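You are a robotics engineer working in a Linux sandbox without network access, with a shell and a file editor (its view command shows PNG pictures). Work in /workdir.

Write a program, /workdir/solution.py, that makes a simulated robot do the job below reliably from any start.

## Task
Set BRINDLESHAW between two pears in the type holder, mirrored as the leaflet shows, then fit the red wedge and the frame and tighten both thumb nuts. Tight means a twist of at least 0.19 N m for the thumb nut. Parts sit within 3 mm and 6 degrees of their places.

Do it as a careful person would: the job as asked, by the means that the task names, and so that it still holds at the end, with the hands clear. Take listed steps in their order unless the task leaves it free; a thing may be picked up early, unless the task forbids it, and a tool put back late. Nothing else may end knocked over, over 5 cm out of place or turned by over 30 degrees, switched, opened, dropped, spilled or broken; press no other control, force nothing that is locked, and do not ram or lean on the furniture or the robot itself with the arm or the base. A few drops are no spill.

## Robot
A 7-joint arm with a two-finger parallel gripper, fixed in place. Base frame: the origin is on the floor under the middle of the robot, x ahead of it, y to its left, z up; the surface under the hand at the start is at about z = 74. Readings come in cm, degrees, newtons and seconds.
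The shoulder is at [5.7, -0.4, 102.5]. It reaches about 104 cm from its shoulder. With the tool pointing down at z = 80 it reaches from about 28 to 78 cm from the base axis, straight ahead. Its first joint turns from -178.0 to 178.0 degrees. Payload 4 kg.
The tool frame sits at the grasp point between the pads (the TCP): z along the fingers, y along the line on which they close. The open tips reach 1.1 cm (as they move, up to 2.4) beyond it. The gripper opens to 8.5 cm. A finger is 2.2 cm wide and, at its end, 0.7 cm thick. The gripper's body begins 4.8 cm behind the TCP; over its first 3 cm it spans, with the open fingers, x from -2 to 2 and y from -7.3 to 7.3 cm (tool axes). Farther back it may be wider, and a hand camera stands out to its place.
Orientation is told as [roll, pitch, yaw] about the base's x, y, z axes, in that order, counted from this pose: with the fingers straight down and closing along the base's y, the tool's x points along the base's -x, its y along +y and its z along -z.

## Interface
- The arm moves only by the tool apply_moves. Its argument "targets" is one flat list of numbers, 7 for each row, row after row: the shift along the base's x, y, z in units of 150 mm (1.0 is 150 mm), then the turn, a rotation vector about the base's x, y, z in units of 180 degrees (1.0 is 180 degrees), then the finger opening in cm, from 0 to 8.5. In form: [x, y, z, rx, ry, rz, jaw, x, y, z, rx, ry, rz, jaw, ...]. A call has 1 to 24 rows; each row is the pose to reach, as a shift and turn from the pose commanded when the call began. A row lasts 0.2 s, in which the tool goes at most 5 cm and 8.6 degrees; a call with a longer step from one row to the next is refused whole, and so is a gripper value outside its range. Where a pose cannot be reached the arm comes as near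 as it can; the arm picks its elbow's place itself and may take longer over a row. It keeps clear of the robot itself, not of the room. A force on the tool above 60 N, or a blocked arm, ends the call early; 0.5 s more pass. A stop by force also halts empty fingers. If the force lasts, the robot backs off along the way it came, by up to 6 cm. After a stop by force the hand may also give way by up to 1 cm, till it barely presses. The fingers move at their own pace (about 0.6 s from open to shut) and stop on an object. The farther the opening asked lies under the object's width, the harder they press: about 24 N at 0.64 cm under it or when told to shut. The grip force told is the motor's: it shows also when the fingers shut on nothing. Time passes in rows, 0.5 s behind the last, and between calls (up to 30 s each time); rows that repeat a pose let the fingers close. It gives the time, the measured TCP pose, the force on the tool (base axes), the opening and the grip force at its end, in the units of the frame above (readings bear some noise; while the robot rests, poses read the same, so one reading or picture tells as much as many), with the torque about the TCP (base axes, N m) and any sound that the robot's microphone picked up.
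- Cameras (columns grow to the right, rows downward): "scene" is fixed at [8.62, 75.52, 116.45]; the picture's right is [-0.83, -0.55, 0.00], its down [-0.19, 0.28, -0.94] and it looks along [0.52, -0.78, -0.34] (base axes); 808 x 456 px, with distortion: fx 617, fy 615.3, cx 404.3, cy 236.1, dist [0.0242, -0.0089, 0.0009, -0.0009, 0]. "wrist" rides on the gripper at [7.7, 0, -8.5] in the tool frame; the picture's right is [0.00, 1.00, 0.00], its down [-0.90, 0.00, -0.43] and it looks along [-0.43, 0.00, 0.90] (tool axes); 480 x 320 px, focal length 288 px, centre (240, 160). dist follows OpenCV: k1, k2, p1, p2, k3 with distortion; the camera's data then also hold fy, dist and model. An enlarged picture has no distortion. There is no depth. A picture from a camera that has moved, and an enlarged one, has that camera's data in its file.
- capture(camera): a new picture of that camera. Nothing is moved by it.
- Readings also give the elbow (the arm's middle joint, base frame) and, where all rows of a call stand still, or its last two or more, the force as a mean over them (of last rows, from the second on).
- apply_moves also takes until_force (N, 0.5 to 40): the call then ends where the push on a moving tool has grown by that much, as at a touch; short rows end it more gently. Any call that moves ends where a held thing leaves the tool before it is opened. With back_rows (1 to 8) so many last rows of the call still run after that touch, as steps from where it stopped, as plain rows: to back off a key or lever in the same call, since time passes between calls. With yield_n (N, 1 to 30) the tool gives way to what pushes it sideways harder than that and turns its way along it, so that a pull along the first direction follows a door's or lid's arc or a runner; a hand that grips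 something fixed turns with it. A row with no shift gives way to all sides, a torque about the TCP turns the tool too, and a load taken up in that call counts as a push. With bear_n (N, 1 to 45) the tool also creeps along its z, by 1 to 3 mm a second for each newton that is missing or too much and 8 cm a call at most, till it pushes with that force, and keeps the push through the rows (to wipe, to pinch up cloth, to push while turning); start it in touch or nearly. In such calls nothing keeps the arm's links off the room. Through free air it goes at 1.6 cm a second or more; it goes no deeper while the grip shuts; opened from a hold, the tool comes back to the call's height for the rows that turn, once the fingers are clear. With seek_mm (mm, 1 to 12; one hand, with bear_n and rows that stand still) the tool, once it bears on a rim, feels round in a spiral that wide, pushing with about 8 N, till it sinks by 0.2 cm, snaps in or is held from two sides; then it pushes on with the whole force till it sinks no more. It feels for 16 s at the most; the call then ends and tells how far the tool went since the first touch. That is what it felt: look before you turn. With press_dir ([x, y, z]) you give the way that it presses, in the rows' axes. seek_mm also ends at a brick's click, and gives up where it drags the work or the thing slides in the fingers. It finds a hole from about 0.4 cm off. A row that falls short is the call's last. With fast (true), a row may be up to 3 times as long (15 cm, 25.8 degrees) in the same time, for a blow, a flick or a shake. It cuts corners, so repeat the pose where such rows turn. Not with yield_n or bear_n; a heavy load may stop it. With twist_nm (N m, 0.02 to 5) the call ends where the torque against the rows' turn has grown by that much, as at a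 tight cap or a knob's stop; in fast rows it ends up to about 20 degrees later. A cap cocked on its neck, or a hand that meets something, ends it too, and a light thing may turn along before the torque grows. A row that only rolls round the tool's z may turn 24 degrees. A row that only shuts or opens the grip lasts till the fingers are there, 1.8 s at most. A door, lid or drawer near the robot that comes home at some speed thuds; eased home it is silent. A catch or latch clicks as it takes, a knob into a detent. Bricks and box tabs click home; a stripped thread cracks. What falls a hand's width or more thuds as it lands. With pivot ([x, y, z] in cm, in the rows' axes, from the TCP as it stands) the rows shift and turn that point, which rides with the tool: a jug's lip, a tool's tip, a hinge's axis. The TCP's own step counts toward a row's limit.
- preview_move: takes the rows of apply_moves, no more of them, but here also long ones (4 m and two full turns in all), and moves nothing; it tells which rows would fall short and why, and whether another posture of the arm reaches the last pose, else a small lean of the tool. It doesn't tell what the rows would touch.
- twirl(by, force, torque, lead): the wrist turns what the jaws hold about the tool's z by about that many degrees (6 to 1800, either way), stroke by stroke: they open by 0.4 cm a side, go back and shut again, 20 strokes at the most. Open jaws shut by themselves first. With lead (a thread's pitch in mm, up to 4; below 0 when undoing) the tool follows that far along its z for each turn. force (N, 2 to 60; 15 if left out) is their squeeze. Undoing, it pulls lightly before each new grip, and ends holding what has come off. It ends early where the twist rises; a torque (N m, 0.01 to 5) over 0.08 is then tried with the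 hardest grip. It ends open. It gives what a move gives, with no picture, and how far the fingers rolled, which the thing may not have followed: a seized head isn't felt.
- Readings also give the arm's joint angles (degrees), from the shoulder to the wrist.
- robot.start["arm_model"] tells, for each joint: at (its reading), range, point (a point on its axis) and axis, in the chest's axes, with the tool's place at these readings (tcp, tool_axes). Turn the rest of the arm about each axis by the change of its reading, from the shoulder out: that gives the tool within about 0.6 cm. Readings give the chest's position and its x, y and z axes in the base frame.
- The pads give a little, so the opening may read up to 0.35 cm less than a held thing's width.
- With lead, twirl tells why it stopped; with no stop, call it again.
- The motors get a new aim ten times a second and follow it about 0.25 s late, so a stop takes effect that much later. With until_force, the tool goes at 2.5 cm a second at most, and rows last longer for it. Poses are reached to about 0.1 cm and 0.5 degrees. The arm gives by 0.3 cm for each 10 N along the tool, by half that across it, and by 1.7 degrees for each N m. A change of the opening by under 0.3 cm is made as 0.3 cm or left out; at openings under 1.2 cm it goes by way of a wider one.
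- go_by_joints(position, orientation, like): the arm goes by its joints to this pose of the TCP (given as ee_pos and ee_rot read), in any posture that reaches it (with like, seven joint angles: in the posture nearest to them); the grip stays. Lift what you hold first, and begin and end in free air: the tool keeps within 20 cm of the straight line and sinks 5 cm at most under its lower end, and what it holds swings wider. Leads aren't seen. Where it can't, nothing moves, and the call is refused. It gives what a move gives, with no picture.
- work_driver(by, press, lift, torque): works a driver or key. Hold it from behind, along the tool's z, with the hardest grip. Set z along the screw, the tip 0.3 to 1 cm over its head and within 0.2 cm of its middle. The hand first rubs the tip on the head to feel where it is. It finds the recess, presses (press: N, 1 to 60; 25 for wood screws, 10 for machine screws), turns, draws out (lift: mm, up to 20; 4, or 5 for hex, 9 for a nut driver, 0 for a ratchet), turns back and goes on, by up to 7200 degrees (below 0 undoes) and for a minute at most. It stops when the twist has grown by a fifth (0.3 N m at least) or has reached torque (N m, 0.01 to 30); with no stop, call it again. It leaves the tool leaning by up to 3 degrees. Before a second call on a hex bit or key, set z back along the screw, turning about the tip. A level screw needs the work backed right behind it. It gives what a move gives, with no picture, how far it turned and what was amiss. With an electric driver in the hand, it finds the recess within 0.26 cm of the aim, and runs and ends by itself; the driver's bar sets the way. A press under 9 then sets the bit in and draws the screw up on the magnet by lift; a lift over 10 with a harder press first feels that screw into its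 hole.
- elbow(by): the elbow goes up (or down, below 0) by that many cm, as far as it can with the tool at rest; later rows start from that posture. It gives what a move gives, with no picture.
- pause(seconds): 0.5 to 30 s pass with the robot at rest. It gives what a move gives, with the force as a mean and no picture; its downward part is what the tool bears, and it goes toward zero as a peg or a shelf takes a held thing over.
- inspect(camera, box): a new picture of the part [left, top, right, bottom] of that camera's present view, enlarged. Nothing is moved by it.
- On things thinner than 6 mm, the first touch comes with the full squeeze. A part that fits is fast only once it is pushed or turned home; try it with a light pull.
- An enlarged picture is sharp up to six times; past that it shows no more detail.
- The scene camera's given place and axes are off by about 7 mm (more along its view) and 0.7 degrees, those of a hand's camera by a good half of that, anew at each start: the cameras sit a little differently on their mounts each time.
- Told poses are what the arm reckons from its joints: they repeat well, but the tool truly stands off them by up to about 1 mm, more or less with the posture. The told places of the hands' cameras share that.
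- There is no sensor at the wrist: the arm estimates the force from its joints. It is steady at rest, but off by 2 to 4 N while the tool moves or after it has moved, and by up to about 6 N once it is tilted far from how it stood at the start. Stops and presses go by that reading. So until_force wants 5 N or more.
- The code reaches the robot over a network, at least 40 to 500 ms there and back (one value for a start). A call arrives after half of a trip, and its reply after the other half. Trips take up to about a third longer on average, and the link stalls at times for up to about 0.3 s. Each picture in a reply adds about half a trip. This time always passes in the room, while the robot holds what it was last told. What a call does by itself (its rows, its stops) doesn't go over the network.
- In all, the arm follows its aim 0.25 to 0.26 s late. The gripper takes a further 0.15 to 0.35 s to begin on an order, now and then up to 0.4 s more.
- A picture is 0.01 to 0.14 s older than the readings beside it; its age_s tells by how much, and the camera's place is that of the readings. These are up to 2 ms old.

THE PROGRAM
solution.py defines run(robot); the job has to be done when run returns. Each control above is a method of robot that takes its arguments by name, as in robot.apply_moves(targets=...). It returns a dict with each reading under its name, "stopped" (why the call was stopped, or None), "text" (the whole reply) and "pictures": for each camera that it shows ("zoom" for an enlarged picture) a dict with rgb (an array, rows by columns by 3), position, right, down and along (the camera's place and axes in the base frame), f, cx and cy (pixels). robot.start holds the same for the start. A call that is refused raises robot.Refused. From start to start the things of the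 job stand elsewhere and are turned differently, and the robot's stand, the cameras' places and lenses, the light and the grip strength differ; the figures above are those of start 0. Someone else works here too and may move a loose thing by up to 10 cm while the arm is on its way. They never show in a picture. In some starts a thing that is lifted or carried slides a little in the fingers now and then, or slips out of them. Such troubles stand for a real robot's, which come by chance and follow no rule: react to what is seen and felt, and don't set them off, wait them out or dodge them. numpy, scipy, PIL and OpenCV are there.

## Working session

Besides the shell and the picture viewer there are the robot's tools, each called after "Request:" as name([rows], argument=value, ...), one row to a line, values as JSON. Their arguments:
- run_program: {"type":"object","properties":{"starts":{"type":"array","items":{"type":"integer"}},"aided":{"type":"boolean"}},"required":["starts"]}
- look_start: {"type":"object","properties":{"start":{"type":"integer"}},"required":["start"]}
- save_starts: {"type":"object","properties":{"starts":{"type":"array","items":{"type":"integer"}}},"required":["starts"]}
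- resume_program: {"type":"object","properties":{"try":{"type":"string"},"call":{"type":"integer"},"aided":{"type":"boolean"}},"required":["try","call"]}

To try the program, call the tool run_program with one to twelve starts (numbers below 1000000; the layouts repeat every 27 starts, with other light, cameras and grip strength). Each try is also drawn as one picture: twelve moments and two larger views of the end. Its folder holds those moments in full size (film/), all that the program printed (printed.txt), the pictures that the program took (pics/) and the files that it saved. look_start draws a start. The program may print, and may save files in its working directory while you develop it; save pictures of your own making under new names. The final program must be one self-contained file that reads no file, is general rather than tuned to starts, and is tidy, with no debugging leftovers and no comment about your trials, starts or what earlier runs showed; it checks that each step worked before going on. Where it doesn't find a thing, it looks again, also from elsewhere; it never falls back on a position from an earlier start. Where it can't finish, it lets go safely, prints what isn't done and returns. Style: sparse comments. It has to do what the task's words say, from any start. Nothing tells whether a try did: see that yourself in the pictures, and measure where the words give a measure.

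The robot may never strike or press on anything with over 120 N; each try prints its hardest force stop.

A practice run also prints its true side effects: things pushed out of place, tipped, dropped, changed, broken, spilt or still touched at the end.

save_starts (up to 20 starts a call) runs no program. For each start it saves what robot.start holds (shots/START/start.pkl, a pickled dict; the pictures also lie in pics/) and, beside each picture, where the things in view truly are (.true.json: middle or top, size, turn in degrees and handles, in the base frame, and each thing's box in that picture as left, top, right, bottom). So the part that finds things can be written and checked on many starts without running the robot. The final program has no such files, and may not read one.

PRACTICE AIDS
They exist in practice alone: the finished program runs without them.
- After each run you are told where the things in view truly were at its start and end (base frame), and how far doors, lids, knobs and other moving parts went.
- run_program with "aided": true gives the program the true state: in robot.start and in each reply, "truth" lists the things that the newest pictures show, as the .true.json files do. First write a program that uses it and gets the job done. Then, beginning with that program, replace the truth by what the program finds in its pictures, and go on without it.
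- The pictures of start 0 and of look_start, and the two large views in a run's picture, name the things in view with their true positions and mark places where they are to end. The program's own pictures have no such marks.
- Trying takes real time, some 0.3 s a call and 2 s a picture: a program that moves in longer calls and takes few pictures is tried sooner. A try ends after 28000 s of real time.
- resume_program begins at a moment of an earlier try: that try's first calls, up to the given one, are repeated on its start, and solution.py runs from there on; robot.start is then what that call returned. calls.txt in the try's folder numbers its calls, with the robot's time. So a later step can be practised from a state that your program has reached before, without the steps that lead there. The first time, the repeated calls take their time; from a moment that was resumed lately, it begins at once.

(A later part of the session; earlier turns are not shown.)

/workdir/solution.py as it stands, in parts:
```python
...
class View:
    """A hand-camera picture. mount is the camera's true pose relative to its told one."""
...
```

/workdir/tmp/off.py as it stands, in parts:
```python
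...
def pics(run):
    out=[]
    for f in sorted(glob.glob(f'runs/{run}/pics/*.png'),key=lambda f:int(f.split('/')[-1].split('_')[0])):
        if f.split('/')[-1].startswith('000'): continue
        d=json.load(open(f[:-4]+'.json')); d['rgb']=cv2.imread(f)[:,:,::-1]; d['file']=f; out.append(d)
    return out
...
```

Request:
resume_program(try="021_start5", call=61)

```text
start 5: the program ran to its end; ended at 985 s after 517 calls; force stops 0; side effects: none; picture: runs/022_start5/film.png
truly, at the start (base frame, cm): pear ornament middle [52.7, 33.5, 75.6], turned 85.0 degrees; letter b type middle [56.4, 26.3, 75.6], turned -7.0 degrees; letter r type middle [59.4, -30.7, 75.6], turned -85.0 degrees; letter i type middle [47.3, 35.3, 75.6], turned -112.0 degrees; letter n type middle [66.6, -41.3, 75.6], turned 111.0 degrees; letter d type middle [45.5, 29.9, 75.6], turned -111.0 degrees; letter l type middle [60.2, -36.4, 75.6], turned 179.0 degrees; letter e type middle [65.8, -35.6, 75.6], turned -77.0 degrees; letter s type middle [51.0, 28.1, 75.6], turned -99.0 degrees; letter h type middle [59.9, 37.2, 75.6], turned -119.0 degrees; letter a type middle [49.1, 40.7, 75.6], turned 165.0 degrees; letter w type middle [54.5, 38.9, 75.6], turned -121.0 degrees; pear ornament middle [60.9, -42.0, 75.6], turned -79.0 degrees; locking wedge middle [54.5, -37.1, 75.4], turned 7.0 degrees; locking frame middle [67.4, 2.1, 75.7], turned -81.0 degrees; thumb nut middle [76.6, 17.3, 74.5], turned 22.0 degrees
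truly, at the end (base frame, cm): pear ornament middle [52.7, 33.5, 75.6], turned 85.0 degrees; letter b type middle [56.5, -8.3, 77.2], turned -90.0 degrees; letter r type middle [56.5, -6.7, 77.2], turned -90.0 degrees; letter i type middle [56.5, -5.4, 77.2], turned -90.0 degrees; letter n type middle [56.5, -4.2, 77.2], turned -90.0 degrees; letter d type middle [56.5, -2.6, 77.2], turned -90.0 degrees; letter l type middle [60.2, -36.4, 75.6], turned 179.0 degrees; letter e type middle [65.8, -35.6, 75.6], turned -77.0 degrees; letter s type middle [51.1, 28.8, 75.6], turned -82.0 degrees; letter h type middle [59.9, 37.2, 75.6], turned -119.0 degrees; letter a type middle [49.1, 40.7, 75.6], turned 165.0 degrees; letter w type middle [54.5, 38.9, 75.6], turned -121.0 degrees; pear ornament middle [56.5, -9.7, 77.2], turned -90.0 degrees; locking wedge middle [54.5, -37.1, 75.4], turned 7.0 degrees; locking frame middle [67.5, 2.1, 75.7], turned -81.0 degrees; thumb nut middle [76.6, 17.3, 74.5], turned 22.0 degrees
Trying again: * left the fingers
Trying again: B left the fingers
Trying again: B left the fingers
Trying again: R left the fingers
Trying again: I left the fingers
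Trying again: I left the fingers
Trying again: N left the fingers
Trying again: a move ended early (out of reach)
Trying again: N left the fingers
Trying again: D left the fingers
```

```bash
cd /workdir && grep -v -E "^elbow|^ bring|^crowding" runs/022_start5/log.txt | cut -c1-330
```

```text
examine * [ 60.86 -42.06  74.29 -78.44  -0.     0.  ] 1.0
gripped * 2.0 22.9 [ 60.76 -41.58  77.55 281.56   0.     0.  ] [0.0, 0.1, -0.3] 89.0
INJECT * [ 46.46  -5.06  79.   263.79  70.     0.  ]
TROUBLE * left the fingers 104.9 [ 46.46  -5.06  84.   263.79  70.     0.  ] [-64.0, 68.7, -36.6, 92.4, -24.4, 69.0, 137.1]
not seen from above * [46.46 -5.06 73.94  0.   -0.    0.  ]
fallen [46.78 -2.86 73.94 84.81 -0.    0.  ] 2.186725616455078 1.964913196563721
fallen [46.82 -2.81 73.94 82.87 -0.    0.  ] 2.2232430076599123 1.980134906768799
fetch fallen 2.0 22.5 [46.81 -2.88 76.55 82.87  0.    0.  ]
fallen [ 45.02  -0.13  73.94 180.    -0.     0.  ] 2.1700000000000004 1.8900000000000001
resting [(76, [-1, 0, 0]), (40, [0, -1, 0]), (40, [0, -1, 0]), (39, [0, 1, 0]), (39, [0, 1, 0]), (21, [-1, 0, 0]), (13, [1, 0, 0]), (13, [1, 0, 0])]
gripped * 2.0 23.0 [ 46.06  -0.1   76.7  180.   -20.     0.  ] [-0.3, 0.9, 0.4] 168.5
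examine * [44.94 -0.14 73.93 89.55 -0.    0.  ] 1.0
gripped * 2.0 22.7 [44.93 -0.63 77.19 89.55  0.    0.  ] [1.2, -0.9, -1.4] 202.6
held * [ 0.01  0.11 -0.03  0.08 -0.29 -0.09] 1.02 tight 0.97  211.7
set * [-0.02 -0.02  0.   -0.18 -0.    0.  ] 1.0
examine B [56.39 26.24 74.33 -7.28 -0.    0.  ] 1.0
gripped B 2.0 23.1 [ 55.99  26.3   77.58 352.72   0.     0.  ] [-0.1, -0.7, 0.3] 238.7
INJECT B [ 56.46   1.94  82.   271.96  60.     0.  ]
TROUBLE B left the fingers 254.2 [ 56.46   1.94  87.   271.96  60.     0.  ] [-44.7, 64.0, -37.4, 78.1, -22.6, 71.0, 123.0]
set * [-0.05 -0.02  0.   -0.13 -0.    0.  ] 0.97
not seen from above B [56.46  1.94 73.94  0.   -0.    0.  ]
fallen [56.47  2.63 73.94 90.   -0.    0.  ] 2.3800000000000003 2.0300000000000002
fetch fallen 2.0 22.9 [56.57  2.63 79.19 90.    0.1   0.2 ]
TROUBLE B left the fingers 276.2 [ 44.86  -0.08  81.96 180.2   -0.2   -0.1 ] [16.2, 31.2, 22.9, 116.0, -19.9, 36.7, 20.2]
set * [-0.05 -0.04  0.   -0.06 -0.    0.  ] 0.97
not seen from above B [44.86 -0.08 73.94  0.   -0.    0.  ]
fallen [ 46.06   0.09  73.94 170.54  -0.     0.  ] 2.2910302734375003 2.003332099914551
fetch fallen 2.0 22.6 [ 46.09   0.08  76.55 170.54   0.     0.  ]
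fallen [ 45.    -0.04  73.94 180.    -0.     0.  ] 2.24 1.9600000000000002
resting [(143, [-1, 0, 0]), (52, [-1, 0, 0]), (13, [0, 0, -1]), (12, [0, 0, -1]), (6, [0, -1, 0]), (4, [0, 1, 0]), (4, [0, 1, 0]), (2, [0, -1, 0])]
gripped B 2.0 22.4 [ 46.08  -0.06  76.7  180.   -20.     0.  ] [-0.6, 0.7, 1.2] 337.3
examine B [44.93 -0.17 73.95 89.76 -0.    0.  ] 1.0
gripped B 2.0 17.7 [44.92 -0.58 77.21 89.76  0.    0.  ] [0.0, 0.7, -0.4] 371.4
held B [ 0.02 -0.02 -0.01  0.   -0.2  -0.  ] 1.05 tight 1.0  380.4
set B [-0.07  0.04  0.   -0.01 -0.    0.  ] 1.0
examine R [ 59.37 -30.71  74.37 -85.35  -0.     0.  ] 0.88
gripped R 2.0 22.7 [ 59.34 -30.33  77.62 274.65   0.     0.  ] [0.7, 0.3, -0.3] 409.3
INJECT R [ 62.47  -0.07  82.   199.94  40.    30.  ]
TROUBLE R left the fingers 424.5 [ 62.47  -0.07  87.   199.94  40.    30.  ] [44.9, 42.5, 44.8, 124.1, -4.4, -17.4, -5.6]
set B [-0.11  0.02  0.   -0.03 -0.    0.  ] 1.0
examine R [ 63.42  -1.36  73.97 175.38  -0.     0.  ] 0.85
gripped R 2.0 23.2 [ 63.42  -1.36  76.97 175.38   0.     0.  ] [-0.2, 0.6, 0.8] 441.8
held R [ 0.07  0.07 -0.1   0.38  0.06 -0.1 ] 1.05 tight 1.0  445.4
examine R [ 45.    -0.01  73.93 179.73  -0.     0.  ] 1.0
gripped R 2.0 22.7 [ 45.38  -0.01  77.19 179.73   0.     0.  ] [0.4, -0.3, -0.7] 462.9
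held R [ 0.05  0.05  0.05 -0.26 -0.22  0.11] 1.05 tight 1.0  469.1
set R [-0.02 -0.    0.    0.43 -0.    0.  ] 1.0
examine I [47.28 35.15 74.27 67.55 -0.    0.  ] 1.0
gripped I 2.0 22.9 [ 47.56  35.83  77.53 247.55   0.     0.  ] [0.5, -0.2, -0.3] 492.2
TROUBLE I left the fingers 495.7 [ 47.54  25.76  83.4  197.6    0.1   -0.2 ] [25.5, 38.4, -9.5, 94.8, 7.8, 47.3, -20.7]
set R [-0.02 -0.02  0.    0.45 -0.    0.  ] 1.0
not seen from above I [47.54 25.76 73.94  0.   -0.    0.  ]
fallen [ 48.49  25.29  73.94 147.99  -0.     0.  ] 2.2663156890869143 0.9232983016967774
fetch fallen 2.32 22.7 [ 48.19  24.82  77.68 238.1   25.5    0.2 ]
fallen [ 45.07  -0.1   73.94 135.    -0.     0.  ] 2.2478888320922854 0.9114570426940919
resting [(150, [-1, 0, 0]), (147, [-1, 0, 0]), (125, [1, 0, 0]), (125, [1, 0, 0]), (63, [0, 0, -1]), (63, [0, 0, -1]), (-9, [0, 0, 1]), (-14, [0, 0, 1])]
gripped I 0.88 22.4 [ 45.85  -0.83  76.71 135.   -20.     0.  ] [-1.4, 0.7, -0.1] 554.6
TROUBLE I left the fingers 555.9 [ 45.89  -0.83  81.15 134.8  -20.1    0.2 ] [-5.3, 41.2, 7.5, 98.5, -18.4, 59.1, -21.4]
set R [-0.05 -0.02  0.    0.39 -0.    0.  ] 1.0
not seen from above I [45.89 -0.83 73.94  0.   -0.    0.  ]
fallen [ 44.79   0.15  73.94 135.    -0.     0.  ] 2.297386360168457 0.9114570426940919
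fetch fallen 2.32 22.9 [ 44.41  -0.23  76.72 225.    25.5    0.  ]
fallen [ 45.03  -0.08  73.94 135.    -0.     0.  ] 2.297386360168457 0.9114570426940919
resting [(128, [-1, 0, 0]), (127, [-1, 0, 0]), (110, [1, 0, 0]), (109, [1, 0, 0]), (35, [0, 0, -1]), (35, [0, 0, -1]), (-39, [0, 0, 1]), (-43, [0, 0, 1])]
gripped I 0.88 22.8 [ 45.81  -0.81  76.71 135.   -20.     0.  ] [-1.4, 0.6, -0.2] 618.6
examine I [44.88 -0.24 73.95 -0.39 -0.    0.  ] 0.78
examine I [44.9  -0.23 73.95 -0.25 -0.    0.  ] 0.83
gripped I 2.0 22.3 [ 44.17  -0.23  77.21 179.75   0.     0.  ] [0.5, 0.6, -0.6] 654.8
held I [-0.    0.08  0.03  0.19  0.1  -0.05] 1.05 tight 1.0  661.0
set I [ 0.02  0.04  0.   -0.16 -0.    0.  ] 1.0
way up [1.03 2.72]
examine N [ 66.5  -41.3   74.37 111.23  -0.     0.  ] 0.86
gripped N 2.0 22.6 [ 66.3  -40.79  77.61 111.23  25.5    0.  ] [0.7, -1.0, 0.0] 688.1
held N [ 0.05 -0.04  0.01 -0.18 -0.27  0.06] 1.04 tight 0.99  693.5
way up [1.22 2.94]
examine N [  45.06    0.     73.97 -135.19   -0.      0.  ] 0.87
gripped N 2.0 23.2 [ 45.37   0.3   77.22 224.81   0.     0.  ] [1.2, 0.5, -0.6] 714.1
INJECT N [ 52.51  26.94  81.   257.16  50.     0.  ]
TROUBLE N left the fingers 728.8 [ 52.51  26.94  86.   257.16  50.     0.  ] [-34.3, 65.8, -67.5, 111.4, 42.6, 14.0, 36.0]
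set I [ 0.05  0.    0.   -0.33 -0.    0.  ] 1.0
not seen from above N [52.51 26.94 73.94  0.   -0.    0.  ]
fallen [53.44 28.25 73.94 70.35 -0.    0.  ] 2.236006317138672 1.5155738067626954
fallen [53.35 28.13 73.94 68.96 -0.    0.  ] 2.3416194152832035 1.5777119445800782
fetch fallen 2.32 23.5 [ 52.85  28.32  76.72 158.96  25.5    0.  ]
fallen [ 44.99  -0.12  73.94 135.    -0.     0.  ] 2.2478888320922854 1.5054267120361329
resting [(227, [-1, 0, 0]), (227, [-1, 0, 0]), (95, [1, 0, 0]), (94, [1, 0, 0]), (34, [0, 0, -1]), (33, [0, 0, -1]), (-136, [0, 0, -1]), (-136, [0, 0, -1])]
gripped N 1.52 17.9 [ 45.73  -0.88  76.71 135.   -20.     0.  ] [-0.3, 0.7, 0.6] 793.9
way up [2.46 1.27]
examine N [44.97 -0.23 73.94 -0.03 -0.    0.  ] 0.99
gripped N 2.0 22.6 [ 44.54  -0.23  77.19 179.97   0.     0.  ] [0.1, 1.3, 0.3] 833.7
TROUBLE a move ended early (out of reach) 838.6 [ 47.36   0.1   82.62 113.3   -0.1    0.1 ] [41.6, 93.1, 118.3, 111.7, 98.2, -117.5, -175.3]
held N [ 0.05 -0.03 -0.03 -0.02  0.24  0.04] 1.05 tight 1.0  842.5
set I [ 0.11  0.02  0.   -0.25 -0.    0.  ] 1.0
way up [2.78 1.42]
examine N [44.95 -0.05 73.96 -0.17 -0.    0.  ] 0.97
gripped N 2.0 22.8 [ 44.52  -0.05  77.21 179.83   0.     0.  ] [0.0, 0.2, -0.7] 873.2
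TROUBLE N left the fingers 877.6 [ 47.49  -0.01  82.61 115.1    0.5    0.2 ] [45.0, 84.8, 109.1, 111.7, 102.4, -105.1, -175.5]
set I [ 0.08  0.02  0.   -0.09 -0.    0.  ] 1.0
way up [2.61 1.44]
examine N [ 47.45  -0.08  73.97 -59.9   -0.     0.  ] 0.88
gripped N 2.0 22.2 [ 47.24   0.29  77.23 300.1    0.     0.  ] [0.4, 0.2, -1.0] 905.4
held N [-0.03  0.03 -0.06  0.05 -0.07 -0.02] 1.05 tight 1.0  910.3
set N [-0.02 -0.01  0.   -0.05 -0.    0.  ] 1.0
examine D [  45.43   29.87   74.32 -111.33   -0.      0.  ] 1.0
gripped D 2.0 17.3 [ 45.57  30.25  77.57 248.67   0.     0.  ] [1.0, 0.4, -0.6] 935.2
INJECT D [ 51.99   5.94  82.   306.52  50.     0.  ]
TROUBLE D left the fingers 949.9 [ 51.99   5.94  87.   306.52  50.     0.  ] [-10.9, 57.8, 3.1, 67.0, 147.6, -96.9, -31.2]
set N [ 0.01 -0.    0.    0.04 -0.    0.  ] 1.0
examine D [ 48.54   7.92  73.96 -92.58  -0.     0.  ] 0.96
gripped D 2.0 22.3 [ 48.55   8.33  77.21 267.42   0.     0.  ] [0.8, 0.8, 0.0] 968.4
held D [ 0.03  0.   -0.02 -0.26 -0.04  0.08] 1.05 tight 1.0  972.8
set D [-0.02  0.01  0.    0.03 -0.    0.  ] 1.0
```

```bash
cd /workdir && cat > tmp/r.py <<'E'
from off import *
import solution
r=sys.argv[1]; S=pickle.load(open('runs/021_start5/state.pkl','rb'))
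P=pics(r); V=[View(d,S['mount'],S['tint']) for d in P]
# groups of 4 consecutive oblique views
ob=[i for i,v in enumerate(V) if 0.5<-v.told[2,2]<0.8]
print([P[i]['file'][-12:-9] for i in ob])
ims=[cv2.resize(P[i]['rgb'][:,:,::-1],None,fx=.8,fy=.8) for i in ob]
cv2.imwrite('tmp/a.png',np.vstack([np.hstack(ims[i:i+4]) for i in range(0,len(ims)-3,4)]))
E
python3 tmp/r.py 022_start5
```

```text
['123', '125', '128', '130', '229', '231', '233', '236', '362', '364', '366', '368', '398', '400', '402', '404', '506', '509', '511', '513']
```

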